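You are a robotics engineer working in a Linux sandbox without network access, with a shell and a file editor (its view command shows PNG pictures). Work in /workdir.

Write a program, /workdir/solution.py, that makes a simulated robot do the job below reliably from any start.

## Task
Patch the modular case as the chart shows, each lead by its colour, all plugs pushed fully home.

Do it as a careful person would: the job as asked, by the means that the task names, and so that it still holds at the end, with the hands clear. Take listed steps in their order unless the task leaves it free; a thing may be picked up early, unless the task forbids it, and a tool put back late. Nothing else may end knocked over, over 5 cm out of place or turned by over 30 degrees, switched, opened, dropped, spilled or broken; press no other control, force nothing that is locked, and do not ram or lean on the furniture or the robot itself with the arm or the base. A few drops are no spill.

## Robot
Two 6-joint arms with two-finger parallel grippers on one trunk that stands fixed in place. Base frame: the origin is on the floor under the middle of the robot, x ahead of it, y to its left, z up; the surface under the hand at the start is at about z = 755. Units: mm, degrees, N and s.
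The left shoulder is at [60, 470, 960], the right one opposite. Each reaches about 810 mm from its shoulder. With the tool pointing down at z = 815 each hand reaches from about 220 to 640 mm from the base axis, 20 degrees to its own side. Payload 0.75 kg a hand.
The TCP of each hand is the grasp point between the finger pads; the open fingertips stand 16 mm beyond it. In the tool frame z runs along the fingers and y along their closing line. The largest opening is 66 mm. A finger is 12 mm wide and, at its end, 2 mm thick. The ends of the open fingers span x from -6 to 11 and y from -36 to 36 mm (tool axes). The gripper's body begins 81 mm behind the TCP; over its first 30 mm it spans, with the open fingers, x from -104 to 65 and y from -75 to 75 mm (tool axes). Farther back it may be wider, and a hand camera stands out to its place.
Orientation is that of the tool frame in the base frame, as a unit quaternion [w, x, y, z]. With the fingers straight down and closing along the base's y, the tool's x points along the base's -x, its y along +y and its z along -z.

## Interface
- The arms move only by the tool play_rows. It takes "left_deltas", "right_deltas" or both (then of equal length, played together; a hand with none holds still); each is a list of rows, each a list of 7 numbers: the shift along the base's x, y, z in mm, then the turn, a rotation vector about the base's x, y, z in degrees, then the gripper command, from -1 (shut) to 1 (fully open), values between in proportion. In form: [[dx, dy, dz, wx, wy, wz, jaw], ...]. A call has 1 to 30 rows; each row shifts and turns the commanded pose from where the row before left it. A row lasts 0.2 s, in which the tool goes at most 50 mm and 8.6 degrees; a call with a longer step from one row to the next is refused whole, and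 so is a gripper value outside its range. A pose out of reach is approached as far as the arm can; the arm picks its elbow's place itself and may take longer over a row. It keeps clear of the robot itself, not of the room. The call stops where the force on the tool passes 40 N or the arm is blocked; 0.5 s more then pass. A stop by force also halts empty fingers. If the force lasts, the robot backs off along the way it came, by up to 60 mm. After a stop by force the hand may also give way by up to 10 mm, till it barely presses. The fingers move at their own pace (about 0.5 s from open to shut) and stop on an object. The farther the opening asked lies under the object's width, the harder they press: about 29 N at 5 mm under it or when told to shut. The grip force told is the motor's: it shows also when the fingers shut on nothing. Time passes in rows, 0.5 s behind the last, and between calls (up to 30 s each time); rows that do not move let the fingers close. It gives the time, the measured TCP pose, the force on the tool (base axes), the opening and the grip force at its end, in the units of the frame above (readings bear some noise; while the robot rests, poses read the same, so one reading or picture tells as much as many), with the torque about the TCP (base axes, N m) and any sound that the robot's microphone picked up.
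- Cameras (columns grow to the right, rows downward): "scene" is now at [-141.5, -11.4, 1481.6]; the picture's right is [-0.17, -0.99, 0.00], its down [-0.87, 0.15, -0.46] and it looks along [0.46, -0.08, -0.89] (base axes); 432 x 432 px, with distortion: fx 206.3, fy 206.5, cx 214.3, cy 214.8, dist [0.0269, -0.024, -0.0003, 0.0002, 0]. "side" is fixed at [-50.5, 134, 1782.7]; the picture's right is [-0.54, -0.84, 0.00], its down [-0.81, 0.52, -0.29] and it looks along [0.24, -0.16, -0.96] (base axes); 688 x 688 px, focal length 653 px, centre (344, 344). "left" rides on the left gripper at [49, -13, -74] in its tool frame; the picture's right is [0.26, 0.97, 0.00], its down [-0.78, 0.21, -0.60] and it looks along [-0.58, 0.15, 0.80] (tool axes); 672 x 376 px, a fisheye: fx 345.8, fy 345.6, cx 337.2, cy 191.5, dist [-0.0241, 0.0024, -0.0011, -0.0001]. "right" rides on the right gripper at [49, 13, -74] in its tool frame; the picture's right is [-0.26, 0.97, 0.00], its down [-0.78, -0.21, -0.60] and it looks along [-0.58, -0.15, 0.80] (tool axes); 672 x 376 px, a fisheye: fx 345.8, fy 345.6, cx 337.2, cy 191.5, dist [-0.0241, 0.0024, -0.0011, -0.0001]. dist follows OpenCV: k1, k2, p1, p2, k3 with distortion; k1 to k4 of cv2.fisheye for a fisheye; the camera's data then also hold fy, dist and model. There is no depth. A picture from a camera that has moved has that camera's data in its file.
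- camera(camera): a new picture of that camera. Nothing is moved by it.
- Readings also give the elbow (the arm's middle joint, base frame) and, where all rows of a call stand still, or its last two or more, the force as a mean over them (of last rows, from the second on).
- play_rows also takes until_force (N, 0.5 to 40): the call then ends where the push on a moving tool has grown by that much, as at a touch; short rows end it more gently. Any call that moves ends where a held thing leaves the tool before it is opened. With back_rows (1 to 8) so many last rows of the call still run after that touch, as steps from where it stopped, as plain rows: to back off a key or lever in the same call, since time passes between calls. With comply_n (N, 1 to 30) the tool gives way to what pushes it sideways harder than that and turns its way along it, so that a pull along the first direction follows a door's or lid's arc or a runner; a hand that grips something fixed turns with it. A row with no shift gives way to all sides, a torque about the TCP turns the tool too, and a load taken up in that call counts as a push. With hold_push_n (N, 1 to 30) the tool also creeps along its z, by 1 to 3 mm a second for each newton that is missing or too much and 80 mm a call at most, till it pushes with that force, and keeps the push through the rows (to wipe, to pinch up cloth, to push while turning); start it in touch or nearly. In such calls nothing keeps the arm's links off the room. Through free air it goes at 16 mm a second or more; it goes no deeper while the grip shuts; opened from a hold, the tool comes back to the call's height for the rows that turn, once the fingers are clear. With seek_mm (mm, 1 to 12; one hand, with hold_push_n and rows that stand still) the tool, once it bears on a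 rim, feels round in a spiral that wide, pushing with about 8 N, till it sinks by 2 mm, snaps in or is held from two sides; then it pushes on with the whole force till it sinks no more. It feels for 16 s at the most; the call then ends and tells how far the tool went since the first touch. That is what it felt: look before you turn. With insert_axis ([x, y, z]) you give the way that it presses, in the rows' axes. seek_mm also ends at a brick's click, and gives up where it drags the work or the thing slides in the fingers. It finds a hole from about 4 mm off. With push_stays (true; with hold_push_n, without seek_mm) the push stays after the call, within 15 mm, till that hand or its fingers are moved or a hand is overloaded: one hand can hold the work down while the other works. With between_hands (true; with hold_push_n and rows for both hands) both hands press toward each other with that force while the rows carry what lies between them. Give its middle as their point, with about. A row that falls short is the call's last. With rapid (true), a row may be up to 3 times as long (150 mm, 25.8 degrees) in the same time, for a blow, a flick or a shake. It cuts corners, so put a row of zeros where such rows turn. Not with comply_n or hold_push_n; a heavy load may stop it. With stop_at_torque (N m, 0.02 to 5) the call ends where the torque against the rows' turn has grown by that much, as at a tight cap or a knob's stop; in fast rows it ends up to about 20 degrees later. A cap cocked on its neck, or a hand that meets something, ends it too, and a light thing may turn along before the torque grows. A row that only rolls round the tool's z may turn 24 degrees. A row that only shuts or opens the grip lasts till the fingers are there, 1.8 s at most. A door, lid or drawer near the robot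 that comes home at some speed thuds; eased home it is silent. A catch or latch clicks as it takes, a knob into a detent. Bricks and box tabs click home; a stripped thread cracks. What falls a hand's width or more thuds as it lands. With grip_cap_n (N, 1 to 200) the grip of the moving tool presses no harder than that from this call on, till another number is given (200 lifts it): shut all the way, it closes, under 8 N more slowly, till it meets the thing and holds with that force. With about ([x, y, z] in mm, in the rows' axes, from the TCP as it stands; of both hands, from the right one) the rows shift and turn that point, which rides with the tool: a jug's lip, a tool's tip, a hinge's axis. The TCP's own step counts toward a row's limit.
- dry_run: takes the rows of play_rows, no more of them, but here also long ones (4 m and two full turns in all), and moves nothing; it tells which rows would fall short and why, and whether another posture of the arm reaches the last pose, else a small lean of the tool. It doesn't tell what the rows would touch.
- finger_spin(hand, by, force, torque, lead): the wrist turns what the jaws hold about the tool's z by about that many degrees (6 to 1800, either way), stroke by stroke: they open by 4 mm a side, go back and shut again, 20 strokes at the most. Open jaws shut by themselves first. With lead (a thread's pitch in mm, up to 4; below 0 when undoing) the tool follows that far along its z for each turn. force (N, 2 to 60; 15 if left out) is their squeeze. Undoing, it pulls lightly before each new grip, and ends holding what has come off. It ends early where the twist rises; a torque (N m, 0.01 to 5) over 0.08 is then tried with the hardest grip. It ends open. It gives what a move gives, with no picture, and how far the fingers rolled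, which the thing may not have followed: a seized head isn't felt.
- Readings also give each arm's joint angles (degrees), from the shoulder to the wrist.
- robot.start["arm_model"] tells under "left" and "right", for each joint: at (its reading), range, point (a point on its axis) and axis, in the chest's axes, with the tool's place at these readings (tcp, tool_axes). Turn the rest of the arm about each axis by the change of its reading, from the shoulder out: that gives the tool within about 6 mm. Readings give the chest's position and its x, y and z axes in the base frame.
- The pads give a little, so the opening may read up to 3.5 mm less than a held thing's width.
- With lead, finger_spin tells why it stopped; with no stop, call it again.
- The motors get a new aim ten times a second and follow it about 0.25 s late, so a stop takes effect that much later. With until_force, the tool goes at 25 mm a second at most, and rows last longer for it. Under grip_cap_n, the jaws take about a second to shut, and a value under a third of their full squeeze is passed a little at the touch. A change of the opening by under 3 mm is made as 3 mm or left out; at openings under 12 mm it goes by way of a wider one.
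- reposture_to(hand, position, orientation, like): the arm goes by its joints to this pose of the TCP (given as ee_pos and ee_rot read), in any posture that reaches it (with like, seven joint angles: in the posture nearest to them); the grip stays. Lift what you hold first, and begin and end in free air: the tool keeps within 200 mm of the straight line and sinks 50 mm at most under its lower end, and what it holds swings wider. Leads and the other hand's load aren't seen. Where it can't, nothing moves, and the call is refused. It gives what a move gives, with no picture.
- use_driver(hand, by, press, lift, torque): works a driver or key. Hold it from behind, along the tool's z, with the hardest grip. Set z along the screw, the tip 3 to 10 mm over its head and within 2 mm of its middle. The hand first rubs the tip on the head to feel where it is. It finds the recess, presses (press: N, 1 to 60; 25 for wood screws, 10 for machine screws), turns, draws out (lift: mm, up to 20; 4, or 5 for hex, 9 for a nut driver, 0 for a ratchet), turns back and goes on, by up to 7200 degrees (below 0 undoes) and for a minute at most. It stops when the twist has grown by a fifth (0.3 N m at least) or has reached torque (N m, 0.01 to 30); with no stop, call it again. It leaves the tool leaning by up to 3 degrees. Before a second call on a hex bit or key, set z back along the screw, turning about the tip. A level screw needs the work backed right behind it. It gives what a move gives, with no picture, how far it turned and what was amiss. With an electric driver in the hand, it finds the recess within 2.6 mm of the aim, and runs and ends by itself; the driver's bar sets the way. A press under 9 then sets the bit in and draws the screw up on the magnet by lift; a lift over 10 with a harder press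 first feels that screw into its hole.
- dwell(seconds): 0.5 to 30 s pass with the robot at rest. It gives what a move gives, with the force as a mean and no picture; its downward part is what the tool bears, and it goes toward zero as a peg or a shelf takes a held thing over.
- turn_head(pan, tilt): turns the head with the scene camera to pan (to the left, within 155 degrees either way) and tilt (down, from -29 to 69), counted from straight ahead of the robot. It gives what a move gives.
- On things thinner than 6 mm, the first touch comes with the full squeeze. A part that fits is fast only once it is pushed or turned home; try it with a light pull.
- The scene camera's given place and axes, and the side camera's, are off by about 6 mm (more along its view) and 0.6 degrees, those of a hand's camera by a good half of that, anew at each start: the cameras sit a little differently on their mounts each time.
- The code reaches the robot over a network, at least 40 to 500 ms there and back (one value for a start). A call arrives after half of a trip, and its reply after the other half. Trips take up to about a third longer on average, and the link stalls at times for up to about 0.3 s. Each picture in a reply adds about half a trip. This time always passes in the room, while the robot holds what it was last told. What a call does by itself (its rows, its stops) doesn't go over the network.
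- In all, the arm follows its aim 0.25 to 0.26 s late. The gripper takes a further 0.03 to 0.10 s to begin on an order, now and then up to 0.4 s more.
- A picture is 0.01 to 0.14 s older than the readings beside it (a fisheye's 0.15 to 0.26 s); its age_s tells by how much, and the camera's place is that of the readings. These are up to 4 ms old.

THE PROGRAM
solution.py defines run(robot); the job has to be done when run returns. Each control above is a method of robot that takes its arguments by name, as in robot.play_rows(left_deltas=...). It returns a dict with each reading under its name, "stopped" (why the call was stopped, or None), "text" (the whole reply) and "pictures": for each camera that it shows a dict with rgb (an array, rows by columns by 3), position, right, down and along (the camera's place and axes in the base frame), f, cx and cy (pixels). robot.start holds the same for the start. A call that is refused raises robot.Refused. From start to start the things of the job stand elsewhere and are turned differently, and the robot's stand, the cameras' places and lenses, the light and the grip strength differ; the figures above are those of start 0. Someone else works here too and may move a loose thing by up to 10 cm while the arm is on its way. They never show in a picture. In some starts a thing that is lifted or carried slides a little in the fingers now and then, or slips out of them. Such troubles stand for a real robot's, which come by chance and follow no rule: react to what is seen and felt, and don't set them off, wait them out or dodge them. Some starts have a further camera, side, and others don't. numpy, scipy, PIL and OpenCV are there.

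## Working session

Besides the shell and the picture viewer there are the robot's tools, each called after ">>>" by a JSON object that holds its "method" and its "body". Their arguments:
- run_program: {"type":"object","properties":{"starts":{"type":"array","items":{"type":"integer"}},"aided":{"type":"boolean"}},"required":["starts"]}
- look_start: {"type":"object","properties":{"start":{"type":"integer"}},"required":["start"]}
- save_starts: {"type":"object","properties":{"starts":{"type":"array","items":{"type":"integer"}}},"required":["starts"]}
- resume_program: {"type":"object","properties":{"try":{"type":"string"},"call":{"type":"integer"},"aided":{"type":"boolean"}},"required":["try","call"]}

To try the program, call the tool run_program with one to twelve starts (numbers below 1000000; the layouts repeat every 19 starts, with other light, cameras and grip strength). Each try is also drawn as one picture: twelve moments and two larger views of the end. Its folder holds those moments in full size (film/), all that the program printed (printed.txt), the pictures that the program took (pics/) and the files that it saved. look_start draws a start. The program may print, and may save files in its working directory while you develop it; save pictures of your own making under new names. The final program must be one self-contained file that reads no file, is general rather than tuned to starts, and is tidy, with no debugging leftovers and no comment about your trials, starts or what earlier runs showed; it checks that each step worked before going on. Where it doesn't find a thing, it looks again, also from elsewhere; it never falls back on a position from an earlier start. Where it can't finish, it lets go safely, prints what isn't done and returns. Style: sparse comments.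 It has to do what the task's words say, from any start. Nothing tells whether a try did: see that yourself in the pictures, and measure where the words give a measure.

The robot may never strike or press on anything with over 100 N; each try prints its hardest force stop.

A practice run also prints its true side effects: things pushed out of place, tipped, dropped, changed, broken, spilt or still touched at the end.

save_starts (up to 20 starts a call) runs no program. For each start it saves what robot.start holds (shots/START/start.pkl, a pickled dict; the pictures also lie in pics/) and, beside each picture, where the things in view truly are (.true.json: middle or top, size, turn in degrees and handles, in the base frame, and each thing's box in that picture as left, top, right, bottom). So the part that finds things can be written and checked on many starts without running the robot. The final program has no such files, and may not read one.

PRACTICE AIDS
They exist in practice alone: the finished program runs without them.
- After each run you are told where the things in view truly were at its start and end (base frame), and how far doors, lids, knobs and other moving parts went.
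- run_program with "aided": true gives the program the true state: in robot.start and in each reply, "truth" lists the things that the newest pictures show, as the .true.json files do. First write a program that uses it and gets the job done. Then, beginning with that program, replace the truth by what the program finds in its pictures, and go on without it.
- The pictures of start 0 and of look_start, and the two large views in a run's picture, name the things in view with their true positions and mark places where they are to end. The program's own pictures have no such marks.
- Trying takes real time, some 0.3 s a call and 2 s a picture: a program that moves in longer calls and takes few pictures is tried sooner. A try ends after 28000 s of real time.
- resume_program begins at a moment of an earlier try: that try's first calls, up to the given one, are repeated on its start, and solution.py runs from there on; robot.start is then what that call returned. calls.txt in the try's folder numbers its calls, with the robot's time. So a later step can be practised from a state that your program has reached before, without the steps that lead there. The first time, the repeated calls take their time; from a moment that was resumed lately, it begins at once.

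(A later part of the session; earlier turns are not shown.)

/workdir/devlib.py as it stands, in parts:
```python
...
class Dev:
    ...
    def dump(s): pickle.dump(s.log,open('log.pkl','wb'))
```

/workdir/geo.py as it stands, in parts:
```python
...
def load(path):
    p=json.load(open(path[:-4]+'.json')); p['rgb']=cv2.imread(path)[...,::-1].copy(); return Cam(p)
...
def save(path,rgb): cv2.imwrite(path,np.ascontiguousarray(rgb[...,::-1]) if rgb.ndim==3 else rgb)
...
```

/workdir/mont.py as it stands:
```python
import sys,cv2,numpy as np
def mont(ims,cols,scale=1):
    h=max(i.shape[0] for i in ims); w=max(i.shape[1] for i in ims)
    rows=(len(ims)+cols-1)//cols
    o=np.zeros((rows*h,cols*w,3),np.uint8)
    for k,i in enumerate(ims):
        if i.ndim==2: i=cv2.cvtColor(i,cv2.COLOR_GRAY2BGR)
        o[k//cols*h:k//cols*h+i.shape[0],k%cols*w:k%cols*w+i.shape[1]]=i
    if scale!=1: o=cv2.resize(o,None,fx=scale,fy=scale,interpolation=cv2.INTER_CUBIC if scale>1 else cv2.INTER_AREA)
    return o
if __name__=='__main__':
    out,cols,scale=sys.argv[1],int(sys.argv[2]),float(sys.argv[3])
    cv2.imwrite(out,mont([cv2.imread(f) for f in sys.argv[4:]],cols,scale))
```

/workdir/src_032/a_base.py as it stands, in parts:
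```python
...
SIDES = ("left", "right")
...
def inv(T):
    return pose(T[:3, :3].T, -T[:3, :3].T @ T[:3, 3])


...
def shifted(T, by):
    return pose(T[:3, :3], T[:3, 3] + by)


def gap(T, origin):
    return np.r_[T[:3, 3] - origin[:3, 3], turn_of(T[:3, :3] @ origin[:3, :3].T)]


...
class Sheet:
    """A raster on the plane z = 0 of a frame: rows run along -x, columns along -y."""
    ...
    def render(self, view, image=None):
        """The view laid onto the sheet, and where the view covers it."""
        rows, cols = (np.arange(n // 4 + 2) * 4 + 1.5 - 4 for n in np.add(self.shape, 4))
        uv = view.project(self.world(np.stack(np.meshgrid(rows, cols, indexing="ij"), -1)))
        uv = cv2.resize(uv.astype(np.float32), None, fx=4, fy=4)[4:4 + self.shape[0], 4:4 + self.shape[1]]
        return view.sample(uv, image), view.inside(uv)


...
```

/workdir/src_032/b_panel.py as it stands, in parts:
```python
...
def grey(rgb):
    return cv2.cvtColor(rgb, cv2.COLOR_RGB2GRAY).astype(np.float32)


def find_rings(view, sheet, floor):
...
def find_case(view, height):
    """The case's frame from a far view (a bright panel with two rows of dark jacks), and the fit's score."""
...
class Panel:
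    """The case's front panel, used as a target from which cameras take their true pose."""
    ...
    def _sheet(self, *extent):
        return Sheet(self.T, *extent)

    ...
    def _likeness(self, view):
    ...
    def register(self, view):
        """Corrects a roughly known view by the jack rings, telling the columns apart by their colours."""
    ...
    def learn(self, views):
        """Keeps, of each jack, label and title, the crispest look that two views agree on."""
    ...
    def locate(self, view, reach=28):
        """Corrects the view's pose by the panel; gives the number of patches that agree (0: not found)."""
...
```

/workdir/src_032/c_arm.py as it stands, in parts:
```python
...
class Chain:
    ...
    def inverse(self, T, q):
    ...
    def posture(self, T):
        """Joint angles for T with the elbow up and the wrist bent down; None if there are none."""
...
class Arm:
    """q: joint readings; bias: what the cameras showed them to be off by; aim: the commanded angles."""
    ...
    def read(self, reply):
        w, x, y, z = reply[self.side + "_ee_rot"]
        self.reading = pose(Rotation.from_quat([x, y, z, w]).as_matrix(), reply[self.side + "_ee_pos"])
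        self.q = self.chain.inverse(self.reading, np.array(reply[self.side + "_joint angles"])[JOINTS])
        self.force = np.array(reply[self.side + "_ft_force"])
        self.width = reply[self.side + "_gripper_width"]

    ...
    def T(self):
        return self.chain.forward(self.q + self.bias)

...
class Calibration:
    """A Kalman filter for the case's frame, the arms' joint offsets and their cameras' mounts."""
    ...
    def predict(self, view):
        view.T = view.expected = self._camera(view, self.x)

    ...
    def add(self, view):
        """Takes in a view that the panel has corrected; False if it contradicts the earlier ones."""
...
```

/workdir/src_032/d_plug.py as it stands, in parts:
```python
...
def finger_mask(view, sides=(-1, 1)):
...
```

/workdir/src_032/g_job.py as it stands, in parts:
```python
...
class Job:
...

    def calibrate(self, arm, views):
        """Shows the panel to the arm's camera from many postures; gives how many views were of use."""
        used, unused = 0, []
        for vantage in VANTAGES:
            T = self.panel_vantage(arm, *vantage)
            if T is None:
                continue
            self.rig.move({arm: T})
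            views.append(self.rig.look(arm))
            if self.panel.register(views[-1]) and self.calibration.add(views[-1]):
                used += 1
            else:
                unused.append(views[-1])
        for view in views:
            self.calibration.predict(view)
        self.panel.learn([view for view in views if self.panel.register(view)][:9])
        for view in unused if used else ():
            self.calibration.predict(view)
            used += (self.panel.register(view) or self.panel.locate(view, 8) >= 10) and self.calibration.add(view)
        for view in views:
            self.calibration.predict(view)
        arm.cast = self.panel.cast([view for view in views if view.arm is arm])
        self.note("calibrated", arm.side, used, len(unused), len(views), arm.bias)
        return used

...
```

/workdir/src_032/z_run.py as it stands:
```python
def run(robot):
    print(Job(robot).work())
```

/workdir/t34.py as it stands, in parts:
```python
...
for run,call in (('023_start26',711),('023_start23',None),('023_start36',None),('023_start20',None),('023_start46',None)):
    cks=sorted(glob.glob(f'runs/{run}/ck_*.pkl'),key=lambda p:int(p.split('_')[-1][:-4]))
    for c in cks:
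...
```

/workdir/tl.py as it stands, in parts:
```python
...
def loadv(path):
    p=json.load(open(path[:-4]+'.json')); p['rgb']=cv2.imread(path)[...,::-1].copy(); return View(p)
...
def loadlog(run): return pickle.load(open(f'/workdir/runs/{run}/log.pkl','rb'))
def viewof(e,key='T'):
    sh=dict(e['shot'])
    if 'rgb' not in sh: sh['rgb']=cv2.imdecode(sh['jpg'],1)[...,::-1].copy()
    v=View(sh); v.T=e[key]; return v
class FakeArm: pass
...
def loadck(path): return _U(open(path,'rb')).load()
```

```bash
cd /workdir && cat tl.py dev.py mk.sh final.sh mkplan.py rp.py tline.py expo.py; ls runs; df -h . | tail -1
```

```text
import glob,pickle,json,time,sys,os
for f in sorted(glob.glob('/workdir/src/[a-y]_*.py')): exec(compile(open(f).read(),f,'exec'))
from mont import mont
np.set_printoptions(precision=2,suppress=True,linewidth=200)
def loadv(path):
    p=json.load(open(path[:-4]+'.json')); p['rgb']=cv2.imread(path)[...,::-1].copy(); return View(p)
def save(path,rgb): cv2.imwrite(path,np.ascontiguousarray(rgb[...,::-1]) if rgb.ndim==3 else rgb)
def quatR(q): return Rotation.from_quat([q[1],q[2],q[3],q[0]]).as_matrix()
OFF={0:(0,0),1:(50,-50),2:(50,50),3:(50,0),4:(50,-100),5:(100,50),6:(100,50),7:(0,-150),8:(-50,-100),9:(0,0),10:(150,0),11:(150,0),12:(100,50),13:(50,-50),14:(-50,-50),15:(50,50),16:(0,-50),17:(50,-100),18:(0,0)}
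def loadlog(run): return pickle.load(open(f'/workdir/runs/{run}/log.pkl','rb'))
def viewof(e,key='T'):
    sh=dict(e['shot'])
    if 'rgb' not in sh: sh['rgb']=cv2.imdecode(sh['jpg'],1)[...,::-1].copy()
    v=View(sh); v.T=e[key]; return v
class FakeArm: pass
def fullview(L,i,cast=None):
    e=L[i]; v=viewof(e); a=FakeArm(); A=e['arms'][e['cam']]; a.side=e['cam']; a.sign=1 if a.side=='left' else -1
    a.mount=A['mount']; a.cast=A.get('cast') if cast is None else cast; v.arm=a; v.width=A['width']; v.q=A['q']; v.tool=A['T']; return v
def tplugs(truth,name):
    P=[t for t in truth or [] if t['name']==name+' modular plug']; L=[t for t in truth or [] if t['name']==name+' modular lead']; out=[]
    for t in P:
        c=np.array(t['centre']); d=None
        if L and 'corners' in L[0]:
            rear=min(np.array(L[0]['corners']),key=lambda k:abs(norm(k-c)-33))
            if abs(norm(rear-c)-33)<3: d=unit(c-rear)
        out.append((c,d,t['tilt']))
    return out
def drawplug(im,v,p,col=(0,255,0)):
    pts=placed(p.outline(v.eye)[0],v.eye,p.centre[None],p.axis[None])[0]
    for u in v.project(pts): cv2.circle(im,tuple(int(round(x*16)) for x in u),10,col,-1,cv2.LINE_AA,4)
class _U(pickle.Unpickler):
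    def persistent_load(s,n): return None if n=='spy' else globals()[n]
def loadck(path): return _U(open(path,'rb')).load()


import pickle,time
np.set_printoptions(precision=1,suppress=True,linewidth=200)
LOG=[]; CALLS=[]; DEV=dict(truth=None,verbose=True)
class Spy:
    def __init__(s,robot): s._r=robot; s.start=robot.start; s.Refused=robot.Refused; s.n=0; s.t=0; DEV['truth']=robot.start.get('truth'); DEV['spy']=s
    def __getattr__(s,name):
        if name=='dry_run': return lambda **kw: (setattr(s,'n',s.n+1), s._r.dry_run(**kw))[1]
        def call(**kw):
            L=getattr(s._r,name)(**kw); s.n+=1; s.t=L.get('time',s.t)
            CALLS.append((s.n,name,kw,{k:v for k,v in L.items() if k not in('pictures','truth')}))
            if name=='camera':
                DEV['truth']=L.get('truth'); DEV['shot']=L['pictures'][kw['camera']]
            else:
                extra=[l[:230] for l in L['text'].split('\n') if not l.startswith(('time','left_','right_','chest','head','left joints','right joints','stops so far'))]
                if extra: print(f'   >>#{s.n}',extra)
            return L
        return call
_move,_look,_jaws=Rig.move,Rig.look,Rig.jaws
def move(s,goals,*a,**k):
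    r=_move(s,goals,*a,**k)
    if DEV['verbose']:
        for arm,T in goals.items(): print(f"#{s.robot.n} t={s.robot.t} {arm.side[0]} {arm.T[:3,3]} miss={gap(arm.T,T)} F={arm.force} w={arm.width} q={arm.q.round().astype(int)}")
    return r
def note(cam,v,rig,**kw):
    sh=dict(DEV['shot']); sh['jpg']=cv2.imencode('.jpg',sh.pop('rgb')[...,::-1],[cv2.IMWRITE_JPEG_QUALITY,98,cv2.IMWRITE_JPEG_SAMPLING_FACTOR,cv2.IMWRITE_JPEG_SAMPLING_FACTOR_444])[1]
    import traceback; who=[f.name for f in traceback.extract_stack()[:-2]][-3:]
    LOG.append(dict(cam=cam,name='/'.join(who),shot=sh,T=v.T.copy(),T0=v.T.copy(),call=rig.robot.n,time=rig.robot.t,truth=DEV['truth'],arms={a.side:dict(T=a.T,q=a.q,bias=a.bias,mount=a.mount,width=a.width,opening=a.opening,cast=getattr(a,'cast',None)) for a in rig.arms},**kw))
    if 0: print(f'   pic {len(LOG)-1} {cam} {who[-1]}')
def look(s,arm):
    v=_look(s,arm); note(arm.side,v,s); return v
def fmt(p): return f'[{p.score:.2f} c={p.centre} ax={p.axis.round(2).tolist()}]'
def vs_truth(p,colour):
    P=true_plugs(colour)
    if not P: return ''
    c,d,tilt=min(P,key=lambda k:norm(k[0]-p.centre)); return f'| T z={c[2]:.0f} err={p.centre+10*p.axis-c} tilt {angle(p.axis,-UP):.1f}/{tilt}'+('' if d is None else f' dir {angle(d,p.axis):.1f}')
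class Pk(pickle.Pickler):
    def persistent_id(s,o):
        if isinstance(o,type) and globals().get(o.__name__) is o and o.__module__==Job.__module__: return o.__name__
        if isinstance(o,Spy): return 'spy'
class Upk(pickle.Unpickler):
    def persistent_load(s,n): return DEV['spy'] if n=='spy' else globals()[n]
def checkpoint(j):
    keep=j.sights; j.sights={a:[] for a in keep}
    with open(f'ck_{j.rig.robot.n}.pkl','wb') as f: Pk(f).dump(j)
    j.sights=keep
def jnote(s,what,*a):
    head=f'#{s.rig.robot.n} t={s.rig.robot.t:.0f} p{len(LOG)-1} {what}'
    if what=='state':
        DEV['setbacks']=DEV.get('setbacks',0)
        if s.rig.robot.t>DEV.get('limit',1750): raise RuntimeError('dev time limit')
        DEV['colour']=a[0]; checkpoint(s); print(head,a[0],[x.side[0] for x in s.held],[k for k,c in s.site.seated.items() if c==a[0]])
    elif what=='alone': DEV['alone']=a[0]
    elif what=='held':
        arm,p,n,own=a; alone=DEV['alone']; colour=DEV['colour']; w=p.moved(arm.T); LOG[-1]['plug']=(w.centre,w.axis); LOG[-1]['colour']=colour; LOG[-1]['inhand']=(p.centre,p.axis)
        print(head,arm.side[0],f'{p.score:.2f} n{n} slant {slant_of(p):.1f} c={p.centre} tip={p.tip} (own {own:.2f} alone {alone.score:.2f} {slant_of(alone):.1f} {norm(alone.tip-p.tip):.1f}) w={arm.width}',vs_truth(w,colour))
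    elif what in('hanging','near','there','lying','standing'):
        arm,colour,p=a[:3]; LOG[-1]['plug']=(p.centre,p.axis); LOG[-1]['colour']=colour; print(head,fmt(p),vs_truth(p,colour),*a[3:])
    elif what=='done':
        v=s.rig.picture('scene'); note('scene',v,s.rig)
        print(head,a[0],[(t['name'].split()[0],[round(x) for x in apply(inv(s.panel.T),t['centre'])],round(t['top_z']-806)) for t in DEV['truth'] or [] if t['name'].endswith('modular lead') and t['name'].split()[0] in s.site.seated.values()],[[round(x) for x in t['centre']-s.panel.jack(min(JACKS,key=lambda k:norm(s.panel.jack(k)-t['centre'])))*[1,1,0]] for t in DEV['truth'] or [] if t['name']==a[0]+' modular plug'])
    elif what=='review': print(head,' '.join(f'{"FB"[k[0]]}{k[1]}:{v[0]:.2f}/{v[1]:.0f}' for k,v in a[0].items()))
    else: print(head,*a)
Job.note=jnote
def jaws(s,arm,o):
    _jaws(s,arm,o)
    if DEV['verbose']: print(f'#{s.robot.n} jaws {arm.side[0]} {o} -> {arm.width}')
Rig.move,Rig.look,Rig.jaws=move,look,jaws
def snap(rig,cam):
    v=View(rig.robot.camera(camera=cam)['pictures'][cam]); note(cam,v,rig); return v
def dump():
    pickle.dump(LOG,open('log.pkl','wb'))
def true_plugs(name):
    P=[t for t in DEV['truth'] or [] if t['name']==name+' modular plug']; L=[t for t in DEV['truth'] or [] if t['name']==name+' modular lead']
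    out=[]
    for t in P:
        c=np.array(t['centre']); d=None
        if L:
            rear=min(np.array(L[0]['corners']),key=lambda k:abs(norm(k-c)-33))
            if abs(norm(rear-c)-33)<3: d=unit(c-rear)
        out.append((c,d,t['tilt']))
    return out
def tr(name): print('   T',name,[(c,None if d is None else d.round(2).tolist(),t) for c,d,t in true_plugs(name)])
_follow=Rig.follow; STEPS=[]
def follow(s,paths,*a,**k):
    pre={arm:(arm.q.copy(),arm.heading.copy(),arm.aim.copy(),arm.chain.inverse(p[-1],arm.q+arm.bias)-arm.bias) for arm,p in paths.items()}
    try: return _follow(s,paths,*a,**k)
    finally:
        for arm,(q,h,aim,goal) in pre.items(): STEPS.append(dict(n=s.robot.n,side=arm.side,q0=q,h0=h,aim0=aim,goal=goal,q1=arm.q.copy(),h1=arm.heading.copy(),free=k.get('free',True),rows=len(paths[arm]),F=arm.force))
Rig.follow=follow
class Tee:
    def __init__(s): s.f=open('out.txt','w')
    def write(s,t): s.f.write(t); s.f.flush()
    def flush(s): pass
RESUME=None
def run(robot):
    import sys,traceback
    t0=time.time(); DEV['verbose']=False; spy=Spy(robot); old=sys.stdout; sys.stdout=Tee(); end='ok'
    try:
        if RESUME and robot.start['time']>1:
            for path in RESUME:
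                j=Upk(open(path,'rb')).load()
                if abs(j.rig.reply['time']-robot.start['time'])<1.5: break
            spy.n=int(path.split('_')[-1][:-4]); j.rig.resting=False
        else: j=Job(spy)
        main(j)
    except Setback as e: end=f'SETBACK {e}'
    except Exception: end=traceback.format_exc()[-600:]
    finally: print(end); sys.stdout=old; dump(); pickle.dump(STEPS,open('steps.pkl','wb')); pickle.dump(CALLS,open('calls.pkl','wb')); print(end,'sim',spy.t,'wall',round(time.time()-t0))
#!/bin/bash
cat src/[a-y]_*.py "$@" > solution.py
#!/bin/bash
cat src/[a-y]_*.py src/z_run.py | grep -v '^ *self\.note(' > solution.py
python3 -c "import ast;ast.parse(open('solution.py').read())" && grep -c "note" solution.py; wc -l solution.py; md5sum solution.py
# mkplan.py '{start:(faults,leads)}' -> e20.py
import sys,glob,json
P=eval(sys.argv[1]); K={}
for s in P:
    f=(sorted(glob.glob(f'runs/*_start{s}/pics/000_left.json'))+glob.glob(f'shots/{s}/pics/*left.json'))[0]; K[tuple(json.load(open(f))['position'])]=P[s]
src=open('e19.py').read(); src=src[:src.index('PLANS=')]
src+=f'''PLANS={K}
def main(j):
    p=j.rig.robot.start['pictures']['left']['position']; k=min(PLANS,key=lambda k:norm(np.subtract(k,p))); faults,leads=PLANS[k]
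    j.attempt(j.prepare,3); FAULTS.update(faults); print('PLAN',FAULTS,j.panel.T[:3,3]); DEV['limit']=1500
    if leads:
        for c in leads.split(): j.patch(c)
    else:
        for step in (j.patch_all,j.review,j.patch_all): j.attempt(step)
    print('UNDONE',j.undone())
'''
open('e20.py','w').write(src); print(K)
# rp.py RUN "n1 n2 ..." cols scale : raw pictures of a run
import sys,glob,cv2,numpy as np
r=sys.argv[1]; cols=int(sys.argv[3]); sc=float(sys.argv[4]); ims=[]
P=sorted(glob.glob(f'runs/{r}/pics/*.png'),key=lambda p:int(p.split('/')[-1].split('_')[0]))
num=lambda p:int(p.split('/')[-1].split('_')[0])
for t in sys.argv[2].split():
    a,b=(map(int,t.split('-')) if '-' in t else (int(t),int(t)))
    for p in P:
        if a<=num(p)<=b:
            im=cv2.imread(p)
            im=cv2.rotate(im,cv2.ROTATE_180) if im.shape[1]==672 else cv2.copyMakeBorder(cv2.resize(im,(376,376)),0,0,0,296,0)
            cv2.putText(im,p.split('/')[-1][:-4],(5,26),0,.9,(0,255,255),2); ims.append(cv2.resize(im,None,fx=sc,fy=sc,interpolation=cv2.INTER_AREA))
while len(ims)%cols: ims.append(ims[0]*0)
cv2.imwrite('v/a.png',np.vstack([np.hstack(ims[i:i+cols]) for i in range(0,len(ims),cols)])); print(len(ims))
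# tline.py RUN : picture numbers with camera and robot time
import sys,glob
r=sys.argv[1]
C=[l.split() for l in open(f'runs/{r}/calls.txt')]; C=[c for c in C if c[3]=='camera']
P=sorted((int(p.split('/')[-1].split('_')[0]),p.split('_')[-1][0]) for p in glob.glob(f'runs/{r}/pics/*.png')); P=[p for p in P if p[0]]
a,b=(map(float,sys.argv[2:4]) if len(sys.argv)>2 else (0,1e9))
print(len(C),len(P),' '.join(f'{p[0]}{p[1]}@{float(c[1]):.0f}' for c,p in zip(C,P) if a<=float(c[1])<=b))
import glob,cv2,numpy as np
rows={}
for p in glob.glob('shots/*/pics/000_left.png')+glob.glob('runs/033*/pics/000_left.png'):
    s=int(p.split('/')[1].split('start')[-1]); r=[]
    for c in ('left','right','scene'):
        im=cv2.imread(p.replace('left',c)).astype(np.float32); g=im.mean(2)
        n=np.median(np.abs(g-cv2.medianBlur(g,3))[g>20]); sharp=np.percentile(np.abs(cv2.Laplacian(cv2.GaussianBlur(g,(0,0),.6),-1)),99)/np.percentile(np.abs(cv2.Laplacian(cv2.GaussianBlur(g,(0,0),2),-1)),99)
        r.append((np.mean(g),np.percentile(g,97),(im.min(2)>240).mean()*100,np.log(im[...,2].mean()/im[...,1].mean()),np.log(im[...,1].mean()/im[...,0].mean()),n,sharp))
    rows[s]=np.array(r)
np.set_printoptions(precision=2,suppress=True,linewidth=200)
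A=np.array(list(rows.values())); S=list(rows)
print(len(S))
for k,name in enumerate(('mean','p97','sat%','r/g','g/b','noise','sharp')):
    h=A[:,:2,k].ravel(); o=np.argsort(h)
    f=lambda i:f"{S[i//2]}{'lr'[i%2]}:{h[i]:.2f}"
    print(name,np.percentile(h,[0,5,25,50,75,95,100]),'low',*map(f,o[:5]),'high',*map(f,o[::-1][:9]))
print(rows[2101])
print('scene',np.percentile(A[:,2],[0,5,50,95,100],axis=0))
002_start0
003_start0
004_start0
005_start0
006_start0
007_start0
008_start0
008_start18
008_start9
009_start0
009_start18
009_start3
009_start9
010_start0
010_start10
010_start12
010_start14
010_start18
010_start3
010_start7
010_start9
011_start0
011_start10
011_start12
011_start14
011_start18
011_start7
012_start0
012_start12
013_start0
013_start12
013_start18
013_start7
014_start0
015_start0
016_start0
016_start10
016_start12
016_start3
016_start7
016_start8
017_start10
018_start10
019_start10
020_start0
020_start12
020_start3
020_start7
020_start8
021_start8
022_start0
022_start107
022_start27
022_start3
022_start48
022_start7
023_start20
023_start23
023_start26
023_start30
023_start33
023_start35
023_start36
023_start46
024_start21
024_start22
024_start24
024_start28
024_start29
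024_start32
024_start45
025_start1001
025_start1003
025_start1006
025_start1009
025_start1012
025_start1013
025_start1014
025_start1016
026_start1003
026_start1012
026_start1016
026_start21
026_start22
026_start24
026_start28
026_start29
027_start29
028_start22
029_start29
030_start29
031_start29
032_start29
033_start2091
033_start2093
033_start2098
033_start2100
033_start2101
033_start2104
/dev/vda        252G  5.9G   76G   8% /
```

```bash
cd /workdir && ls runs/033_start2101/pics | grep png | tr '\n' ' '; cat runs/033_start2101/printed.txt | head; python3 rp.py 033_start2101 "1-60" 3 0.7; python3 tline.py 033_start2101; ls runs/033_start2101; cat runs/033_start2101/pics/000_left.json
```

```text
000_left.png 000_right.png 000_scene.png 000_side.png 003_scene.png 007_right.png 010_right.png 014_right.png 018_right.png 021_right.png 025_right.png 029_right.png 033_right.png 036_right.png 040_right.png 046_left.png 049_left.png 053_left.png 057_left.png 061_left.png 064_left.png 068_left.png 072_left.png 076_left.png 088_scene.png 091_right.png 095_right.png 098_right.png 102_right.png 105_right.png 109_right.png 112_right.png 116_right.png 119_right.png 123_right.png 128_left.png 131_left.png 134_left.png 138_left.png 141_left.png 145_left.png 148_left.png 152_left.png 155_left.png 165_scene.png 168_right.png 171_right.png 175_right.png 178_right.png 181_right.png 184_right.png 188_right.png 191_right.png 195_right.png 198_right.png 203_left.png 206_left.png 209_left.png 212_left.png 216_left.png 219_left.png 222_left.png 225_left.png 229_left.png prepare: the panel was not seen well enough
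prepare: the panel was not seen well enough
prepare: the panel was not seen well enough
Not done: the case or its chart could not be made out; nothing is patched.
15
60 60 3s@4 7r@9 10r@13 14r@17 18r@22 21r@25 25r@28 29r@32 33r@38 36r@42 40r@47 46l@60 49l@64 53l@68 57l@73 61l@77 64l@80 68l@84 72l@89 76l@93 88s@112 91r@117 95r@121 98r@124 102r@129 105r@133 109r@136 112r@140 116r@146 119r@150 123r@155 128l@168 131l@172 134l@176 138l@181 141l@184 145l@187 148l@191 152l@197 155l@201 165s@219 168r@225 171r@228 175r@232 178r@237 181r@241 184r@244 188r@248 191r@253 195r@258 198r@263 203l@276 206l@279 209l@283 212l@288 216l@292 219l@295 222l@298 225l@304 229l@308
calls.txt
film
film.png
pics
printed.txt
solution.py
{"position": [313.3, 197.7, 1122.2], "right": [-0.2532, 0.9673, 0.0095], "down": [0.7817, 0.1988, 0.5911], "along": [0.5699, 0.1571, -0.8066], "f": 345.8, "cx": 337.2, "cy": 191.5, "fy": 345.6, "dist": [-0.0241, 0.0024, -0.0011, -0.0001], "model": "fisheye", "age_s": 0.218}
```

```bash
cd /workdir && python3 rp.py 033_start2101 "3 7 10 46-76" 3 0.8
```

```text
12
```

View /workdir/v/a.png

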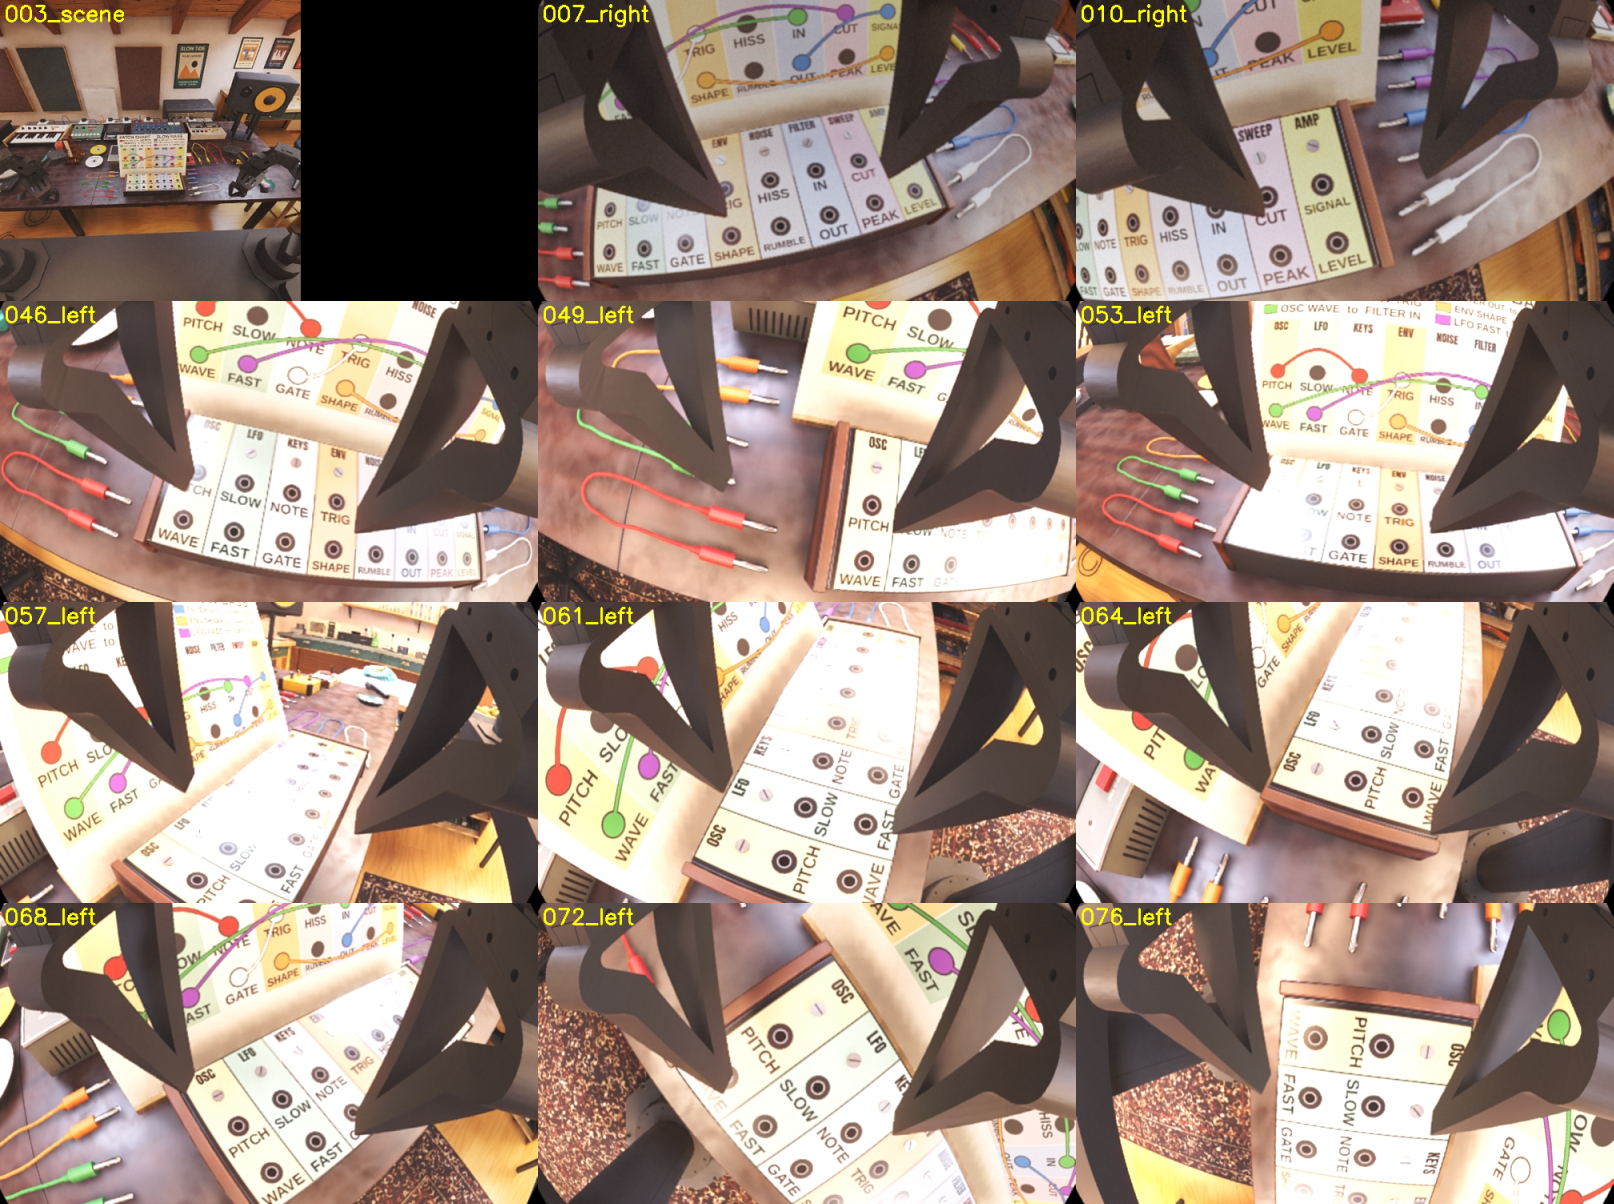

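>>> {"method": "save_starts", "body": {"starts": [2101,2093,2091,2098,2100,2104]}}

```text
shots/2101: start.pkl, pics/000_scene.true.json, pics/000_right.true.json, pics/000_left.true.json, pics/000_side.true.json
shots/2093: start.pkl, pics/000_scene.true.json, pics/000_right.true.json, pics/000_left.true.json, pics/000_side.true.json
shots/2091: start.pkl, pics/000_scene.true.json, pics/000_right.true.json, pics/000_left.true.json, pics/000_side.true.json
shots/2098: start.pkl, pics/000_scene.true.json, pics/000_right.true.json, pics/000_left.true.json, pics/000_side.true.json
shots/2100: start.pkl, pics/000_scene.true.json, pics/000_right.true.json, pics/000_left.true.json, pics/000_side.true.json
shots/2104: start.pkl, pics/000_scene.true.json, pics/000_right.true.json, pics/000_left.true.json, pics/000_side.true.json
```

```bash
cd /workdir && cat > rl.py <<'EOF'
# replay of raw pictures of a run
exec(open('/workdir/tl.py').read())
def picnums(run): return sorted((int(p.split('/')[-1].split('_')[0]),p.split('_')[-1][:-4]) for p in glob.glob(f'/workdir/runs/{run}/pics/*.png'))
class Replay:
    def __init__(s,run):
        s.run=run; n=run.split('start')[1]; s.start=pickle.load(open(f'/workdir/shots/{n}/start.pkl','rb'))
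        s.arms=tuple(Arm(s.start,side) for side in SIDES); s.m0=[a.mount for a in s.arms]; s.pics=[p for p in picnums(run) if p[0]]
        s.truth=json.load(open(f'/workdir/shots/{n}/pics/000_scene.true.json'))
    def raw(s,n): cam=dict(s.pics)[n]; return loadv(f'/workdir/runs/{s.run}/pics/{n:03d}_{cam}.png'),cam
    def look(s,n):
        v,cam=s.raw(n); i=SIDES.index(cam); a=s.arms[i]; T=v.T@inv(s.m0[i])
        q=a.chain.posture(T)
        a.q=a.chain.inverse(T,a.q if q is None else q); v.T=v.expected=a.T@a.mount; v.arm,v.q,v.width=a,a.q,66.; v.n=n; return v
EOF
cat > t50.py <<'EOF'
exec(open('rl.py').read())
R=Replay(sys.argv[1]); far=R.raw(R.pics[0][0])[0]; sc,T=find_case(far,806); print(sc,T[:3,3])
P=Panel(T,far); C=Calibration(P,R.arms); views=[]
_l=Panel._likeness
LK=[]
def lk(s,v): r=_l(s,v); LK.append(r); return r
Panel._likeness=lk
pics=R.pics[1:21]
for side in (pics[0][1],pics[11][1]):
    ns=[n for n,c in pics if c==side][:9]; arm=R.arms[SIDES.index(side)]
    for n in ns:
        v=R.look(n); views.append(v); LK.clear(); nr=len(find_rings(v,P._sheet((-110,130),(-260,260),1.),.6)[0]); r=P.register(v); a=r and C.add(v)
        w=copy.copy(v); C.predict(w); l=P.locate(w) if P.patches else None
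        print(n,side,'rings',nr,'reg',r,a,np.array(LK),'locate',l,gap(w.T,w.expected))
    for v in views: C.predict(v)
    print('learn',P.learn([v for v in views if P.register(v)][:9]),arm.bias)
EOF
python3 t50.py 033_start2101
```

```text
0.9195154309272766 [455.33 -52.44 806.  ]
7 right rings 15 reg 12 True [ 0.05  0.46 -0.02 -0.25 -0.02  0.15 -0.    0.04  0.08] locate None [0. 0. 0. 0. 0. 0.]
10 right rings 13 reg 12 True [-0.08  0.21  0.31 -0.16 -0.35 -0.02  0.74 -0.04 -0.26] locate None [0. 0. 0. 0. 0. 0.]
14 right rings 29 reg 14 True [-0.16  0.14  0.43  0.13 -0.17 -0.03  0.23 -0.01 -0.03] locate None [0. 0. 0. 0. 0. 0.]
18 right rings 34 reg 15 True [ 0.08 -0.29 -0.14  0.61  0.06 -0.25 -0.02  0.04 -0.04] locate None [0. 0. 0. 0. 0. 0.]
21 right rings 20 reg 12 True [-0.05  0.13  0.21 -0.01 -0.35 -0.03  0.69 -0.1  -0.4 ] locate None [0. 0. 0. 0. 0. 0.]
25 right rings 18 reg 12 True [-0.01  0.18  0.23 -0.24 -0.37  0.05  0.84 -0.15 -0.54] locate None [0. 0. 0. 0. 0. 0.]
29 right rings 15 reg 7 True [ 0.18  0.51  0.   -0.24 -0.12  0.21 -0.   -0.08  0.02] locate None [0. 0. 0. 0. 0. 0.]
33 right rings 13 reg 8 True [-0.19 -0.32  0.03  0.88 -0.12 -0.49 -0.04  0.42 -0.17] locate None [0. 0. 0. 0. 0. 0.]
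36 right rings 9 reg 7 True [ 0.07 -0.19 -0.32  0.07  0.75 -0.03 -0.55 -0.12  0.52] locate None [0. 0. 0. 0. 0. 0.]
learn 56 [ 0.62  0.09 -0.29 -1.01 -2.57 -0.33]
46 left rings 18 reg 0 0 [-0.11  0.19  0.34 -0.05 -0.22 -0.02  0.28 -0.06 -0.05] locate 42 [ 4.11  4.98 -0.81  0.5  -3.18 -4.61]
49 left rings 10 reg 0 0 [ 0.02  0.02 -0.04 -0.03  0.05 -0.08 -0.11  0.    0.18] locate 22 [ 5.58  4.95 -1.2  -0.18 -2.65 -4.41]
53 left rings 20 reg 0 0 [ 0.26 -0.03 -0.12  0.05  0.32 -0.03 -0.13  0.09  0.03] locate 25 [ 3.55  2.69  2.99  1.96 -2.16 -4.9 ]
57 left rings 25 reg 0 0 [ 0.04 -0.04 -0.    0.14  0.   -0.14 -0.03  0.17  0.  ] locate 33 [ 9.85  1.63  2.35  1.4  -3.99 -4.59]
61 left rings 18 reg 0 0 [ 0.    0.12  0.03 -0.17 -0.1   0.12  0.14  0.09 -0.04] locate 30 [10.27 -2.27  3.44  0.69 -2.06 -4.89]
64 left rings 11 reg 0 0 [ 0.04 -0.06 -0.01  0.08 -0.02 -0.12  0.04  0.07 -0.03] locate 22 [10.67 -3.14  3.64  0.63 -1.27 -4.93]
68 left rings 12 reg 0 0 [-0.06 -0.04  0.15  0.01 -0.16 -0.01  0.29 -0.06 -0.07] locate 23 [ 8.28  1.26  1.23  0.54 -2.66 -4.6 ]
72 left rings 9 reg 0 0 [] locate 22 [-1.36  4.43 -3.66  0.38 -4.6  -3.61]
76 left rings 9 reg 0 0 [ 0.09  0.01 -0.24 -0.08  0.32  0.08 -0.18 -0.08  0.09] locate 21 [-4.75  0.4  -1.69  1.81 -4.48 -3.75]
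learn 56 [0. 0. 0. 0. 0. 0.]
```

```bash
cd /workdir && cat > t51.py <<'EOF'
# collect calibration views with true poses
exec(open('rl.py').read())
seen=set(); out=[]
for run in sorted(os.listdir('runs'),reverse=True):
    s=run.split('start')[1]; cks=sorted(glob.glob(f'runs/{run}/ck_*.pkl'),key=lambda p:int(p.split('_')[-1][:-4]))
    if s in seen or not cks or not os.path.exists(f'runs/{run}/log.pkl') or int(run[:3])<20: continue
    L=loadlog(run); idx=[i for i,e in enumerate(L) if 'calibrate' in e['name']]
    if not idx: continue
    j=loadck(cks[0]); seen.add(s); vs=[]
    for i in idx:
        v=viewof(L[i]); v.arm=j.arms[SIDES.index(L[i]['cam'])]; v.q=L[i]['arms'][L[i]['cam']]['q']; v.width=66.; T0=L[i]['T0']; j.calibration.predict(v)
        vs.append(dict(shot=L[i]['shot'],T=v.T,T0=T0,cam=L[i]['cam'],mount=v.arm.mount))
    out.append(dict(run=run,T=j.panel.T,coarse=j.panel.coarse,views=vs)); print(run,len(vs))
R=Replay('033_start2101'); far=R.raw(3)[0]; P=Panel(find_case(far,806)[1],far); C=Calibration(P,R.arms); views=[]
for n,c in R.pics[1:10]:
    v=R.look(n); views.append(v); P.register(v) and C.add(v)
for v in views: C.predict(v)
P.learn([v for v in views if P.register(v)])
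for n,c in R.pics[11:20]:
    v=R.look(n); views.append(v); print(P.locate(v),C.add(v))
for v in views: C.predict(v)
def shot(n):
    cam=dict(R.pics)[n]; p=json.load(open(f'runs/{R.run}/pics/{n:03d}_{cam}.json')); p['rgb']=R.raw(n)[0].rgb; return p
out.append(dict(run=R.run,T=P.T,coarse=P.coarse,views=[dict(shot=shot(v.n),T=v.T,T0=R.raw(v.n)[0].T,cam=v.arm.side,mount=v.arm.mount) for v in views]))
pickle.dump(out,open('calviews.pkl','wb'))
EOF
python3 t51.py | tr '\n' ';'; ls -la calviews.pkl
cat > t52.py <<'EOF'
exec(open('rl.py').read())
D=pickle.load(open('calviews.pkl','rb'))
def mk(e):
    v=viewof(e); v.arm=FakeArm(); v.arm.mount=e['mount']; v.width=66.; return v
ims=[]
for d in D[-1:]+D[:3]:
    for e in d['views'][::2] if d is not D[-1] else d['views'][9:]:
        v=mk(e); S=Sheet(d['T'],(-55,90),(-280,280),1.25); rgb,seen=S.render(v); free=S.render(v,1-finger_mask(v))[0]
        ims.append(np.pad(rgb*(seen&(free>0))[...,None],((2,2),(2,2),(0,0))))
save('v/a.png',np.hstack([np.vstack((ims+[ims[0]*0]*9)[i:i+9]) for i in range(0,36,9)]))
EOF
python3 t52.py
```

```text
026_start29 18;026_start24 17;026_start22 18;026_start21 18;026_start1016 16;026_start1012 18;026_start1003 17;024_start45 17;024_start32 18;023_start46 17;023_start36 17;023_start35 18;023_start33 18;023_start30 17;023_start26 18;023_start23 16;023_start20 17;022_start48 17;022_start3 17;022_start27 18;022_start107 17;022_start0 17;020_start8 18;020_start7 17;020_start12 18;42 True;22 True;25 True;34 True;30 True;22 True;23 True;22 True;21 True;-rw-r--r-- 1 agent agent 81339730 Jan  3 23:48 calviews.pkl
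```

View /workdir/v/a.png

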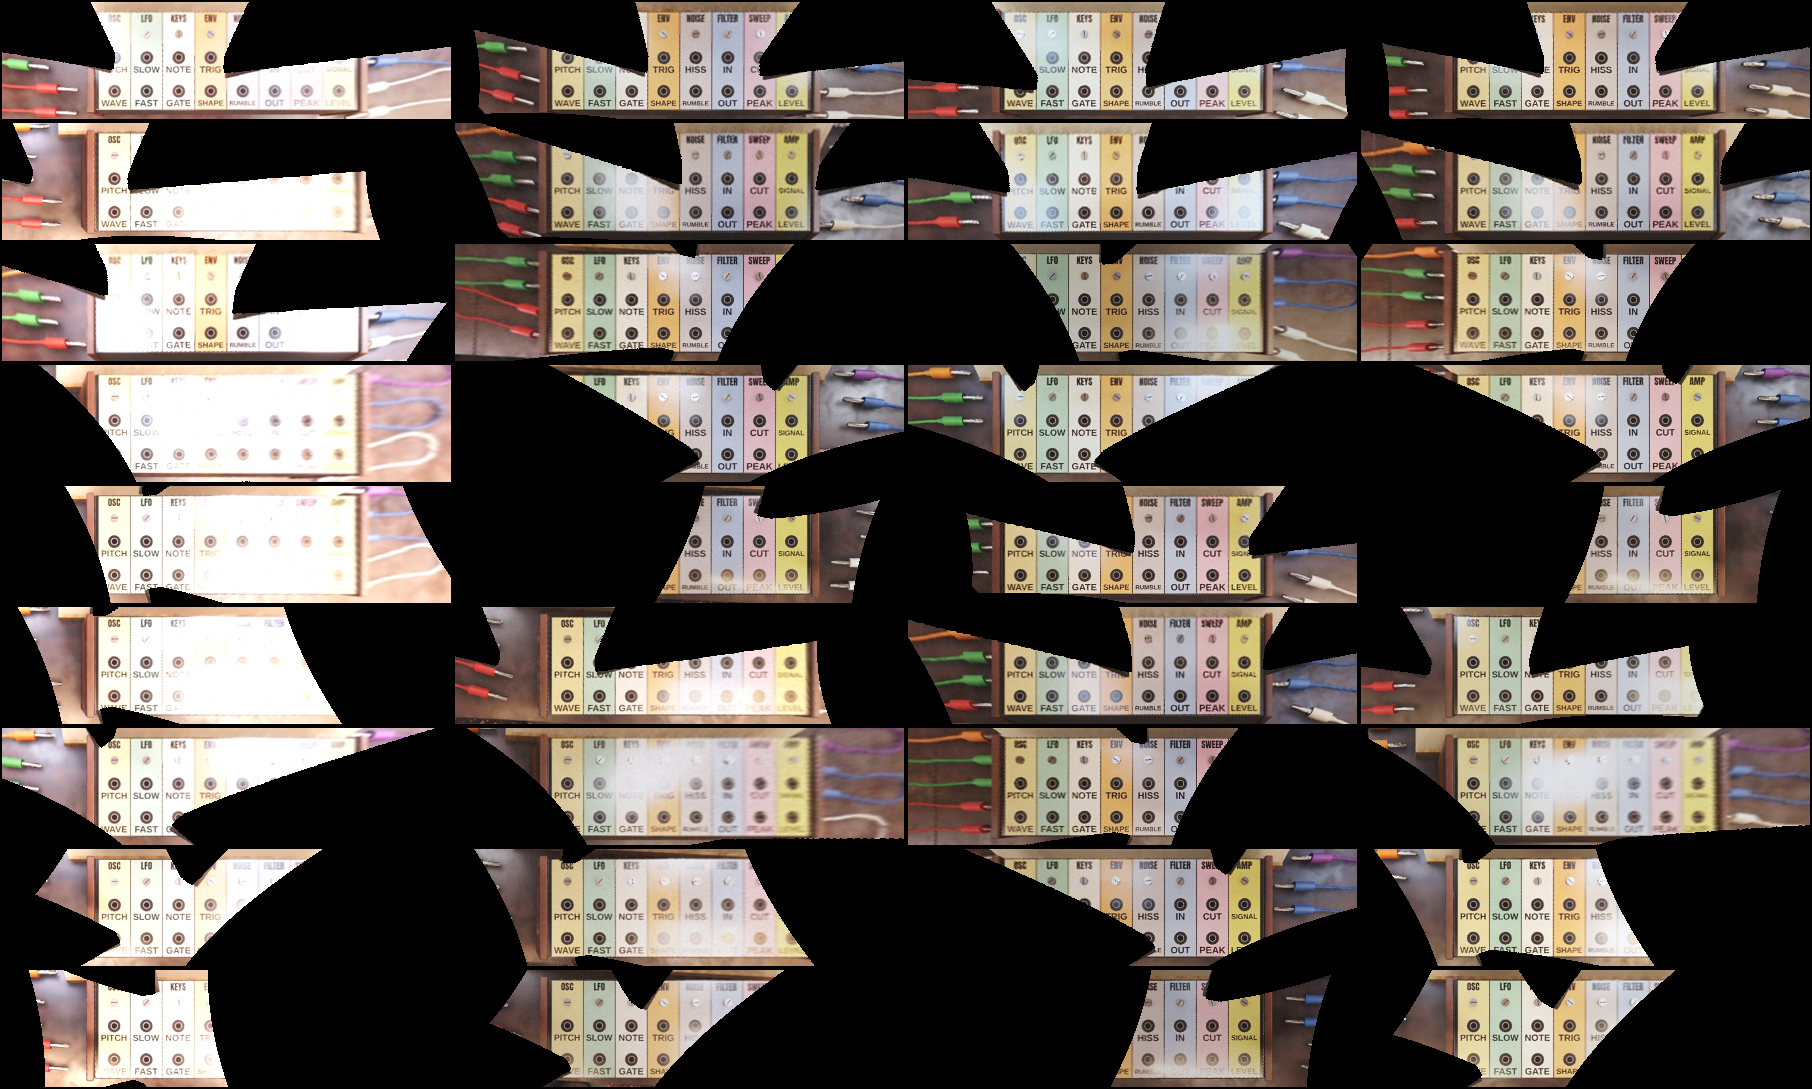

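```bash
cd /workdir && cat > t53.py <<'EOF'
exec(open('rl.py').read())
import warnings; warnings.simplefilter('ignore')
D=pickle.load(open('calviews.pkl','rb'))
def mk(e,gain=1):
    v=viewof(e); v.arm=FakeArm(); v.arm.mount=e['mount']; v.width=66.; v.rgb=np.clip(v.rgb*float(gain),0,255).astype(np.uint8); return v
def framing(T,view,shade):
    sheet=Sheet(T,(-40,72),(-170,170),2.0)
    shade,seen=sheet.render(view,shade)
    shade=np.ma.masked_array(shade,~seen|~np.isfinite(shade))
    shade[:,shade.count(0)<10]=np.ma.masked
    inside=shade[:,7:-7].max(0); 
    rims=[shade[:,k].mean(0).min() for k in (np.s_[:5],np.s_[-5:])]
    rims=[r for r in rims if r is not np.ma.masked]
    if not rims or inside.count()<20: return -1
    return np.percentile(inside.compressed(),3)-max(rims)
for gain in (1,1.6):
  rows=[]
  for d in D:
    P=Panel.__new__(Panel); P.T=d['T']; P.coarse=d['coarse']
    for e in d['views']:
        if gain>1 and d is D[-1] and e['cam']=='left': continue
        v=mk(e,gain); T=v.T; sh=np.where(finger_mask(v),np.nan,np.log(grey(v.rgb)+20)).astype(np.float32); F=[];K=[]
        for k in range(-4,5):
            v.T=shifted(T,P.T[:3,1]*40*k); F.append(framing(P.T,v,sh)); K.append(P._likeness(v))
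        F=np.array(F);K=np.array(K); rows.append((F[4],np.delete(F,4).max(),K[4],np.delete(K,4).max()))
        if F[4]<np.delete(F,4).max()+0.1: print(gain,d['run'],e['cam'],F,K[4])
  A=np.array(rows); q=[0,1,5,25,50,75,95,99,100]
  print('right',np.percentile(A[:,0],q),'\nwrong',np.percentile(A[:,1],q),'\nmargin',np.percentile(A[:,0]-A[:,1],q),'\nlike',np.percentile(A[:,2],q),np.percentile(A[:,2]-A[:,3],q))
  if gain==1: print(A[-9:])
EOF
time python3 t53.py
```

```text
1 026_start22 right [ 0.01  0.07  0.15  0.04 -1.    0.02 -0.01 -0.14 -0.28] 0.8292956932713343
1 026_start1016 right [-0.03 -0.01  0.08 -0.08 -1.    0.03  0.07  0.02 -0.19] 0.7656957746389853
1 026_start1003 right [-0.03 -0.01  0.03 -0.07 -1.    0.05  0.12 -0.   -0.12] 0.6972047981652031
1 024_start45 right [ 0.05  0.08  0.16  0.05 -1.    0.13  0.09 -0.03 -0.24] 0.7802540117872832
1 023_start46 right [ 0.01  0.08  0.08  0.   -1.    0.05  0.08 -0.05 -0.12] 0.7252218770393548
1 023_start36 right [-0.05 -0.01  0.06 -0.08 -1.   -0.    0.04 -0.01 -0.18] 0.8367640138975201
1 023_start35 right [ 0.03  0.06  0.09 -0.02 -1.    0.03 -0.02 -0.16 -0.19] 0.7971328065982314
1 023_start33 right [ 0.04  0.08  0.13  0.08 -1.   -0.04 -0.14 -0.31 -0.22] 0.8416619170351173
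1 023_start20 right [ 0.01  0.07  0.12  0.02 -1.   -0.   -0.02 -0.09 -0.16] 0.7999202521260089
1 022_start3 right [ 0.04  0.05  0.11 -0.07 -1.    0.08  0.12 -0.01 -0.23] 0.7326639114265519
1 022_start27 right [ 0.04  0.07  0.08  0.   -1.    0.05  0.04 -0.08 -0.12] 0.7944793305535279
1 022_start0 right [-0.01  0.    0.03 -0.06 -1.    0.04  0.02 -0.16 -0.23] 0.6998442061214469
1 022_start0 left [-0.28 -0.3  -0.22 -0.12 -0.01  0.    0.06  0.06  0.11] 0.565188577511318
1 020_start7 right [ 0.03  0.02  0.07 -0.03 -1.    0.06  0.11  0.03 -0.19] 0.7694205582051926
right [-1.   -1.    0.47  0.81  0.95  1.05  1.18  1.22  1.26] 
wrong [-0.53 -0.49 -0.38 -0.16  0.02  0.13  0.33  0.42  0.49] 
margin [-1.16 -1.12  0.41  0.75  0.94  1.1   1.29  1.49  1.68] 
like [0.09 0.17 0.39 0.54 0.66 0.77 0.88 0.93 0.95] [-0.22 -0.06  0.02  0.19  0.29  0.39  0.51  0.58  0.69]
[[ 0.82 -0.07  0.27  0.33]
 [ 0.67 -0.03  0.18  0.1 ]
 [ 0.61 -0.02  0.31  0.25]
 [ 0.61 -0.13  0.16  0.14]
 [ 0.67 -0.03  0.12  0.14]
 [ 1.03  0.07  0.09  0.1 ]
 [ 1.05  0.08  0.29  0.16]
 [ 1.08  0.06  0.36  0.07]
 [ 0.87  0.29  0.09  0.31]]
1.6 026_start22 right [ 0.06  0.07  0.14  0.07 -1.    0.05  0.01 -0.01 -0.13] 0.6145981342441973
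1.6 026_start1016 right [ 0.06  0.04  0.12  0.02 -1.    0.06  0.03  0.05 -0.04] 0.5111350488132888
1.6 026_start1003 right [ 0.03  0.02  0.05  0.01 -1.    0.02  0.02  0.02  0.01] 0.28315137922101064
1.6 024_start45 right [ 0.07  0.06  0.14  0.08 -1.    0.11  0.02  0.02 -0.18] 0.6560883930697018
1.6 023_start46 right [ 0.03  0.05  0.06  0.03 -1.    0.03  0.02  0.01 -0.01] 0.46904628720386743
1.6 023_start36 right [ 0.06  0.04  0.12  0.04 -1.    0.04  0.02  0.03 -0.07] 0.6893417658201717
1.6 023_start36 left [-0.09 -0.07 -0.   -0.    0.15 -0.03 -0.03 -0.02  0.06] 0.2036051068835966
1.6 023_start35 right [ 0.05  0.07  0.11  0.04 -1.    0.04  0.01 -0.01 -0.09] 0.557479668525879
1.6 023_start33 right [ 0.06  0.07  0.11  0.08 -1.    0.02 -0.03 -0.04 -0.08] 0.6649266964004107
1.6 023_start20 right [ 0.05  0.06  0.11  0.04 -1.    0.03  0.01  0.   -0.07] 0.6261367369797844
1.6 023_start20 left [-0.04 -0.01 -0.01 -0.    0.07 -0.03 -0.03  0.01 -0.17] -0.0012405732494429234
1.6 022_start3 right [ 0.07  0.04  0.13  0.01 -1.    0.08  0.05  0.03 -0.1 ] 0.524256628641674
1.6 022_start27 right [ 0.06  0.07  0.09  0.04 -1.    0.06  0.04  0.04 -0.04] 0.5236072632769629
1.6 022_start0 right [ 0.04  0.04  0.07  0.02 -1.    0.04  0.03  0.03 -0.03] 0.3383683598645904
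1.6 022_start0 left [-0.08 -0.06 -0.02  0.    0.    0.03  0.02  0.07  0.03] 0.10653704917855682
1.6 020_start7 right [ 0.04  0.02  0.07  0.02 -1.    0.04  0.02  0.04 -0.02] 0.3854443090859512
right [-1.   -1.    0.26  0.66  0.87  1.    1.15  1.23  1.32] 
wrong [-0.53 -0.37 -0.24 -0.02  0.06  0.13  0.35  0.46  0.55] 
margin [-1.14 -1.12  0.21  0.57  0.77  0.97  1.2   1.36  1.79] 
like [-0.16 -0.09  0.03  0.2   0.34  0.5   0.73  0.81  0.92] [-0.47 -0.37 -0.21 -0.02  0.09  0.2   0.38  0.49  0.66]
real	0m22.324s
user	0m21.420s
sys	0m1.241s
```

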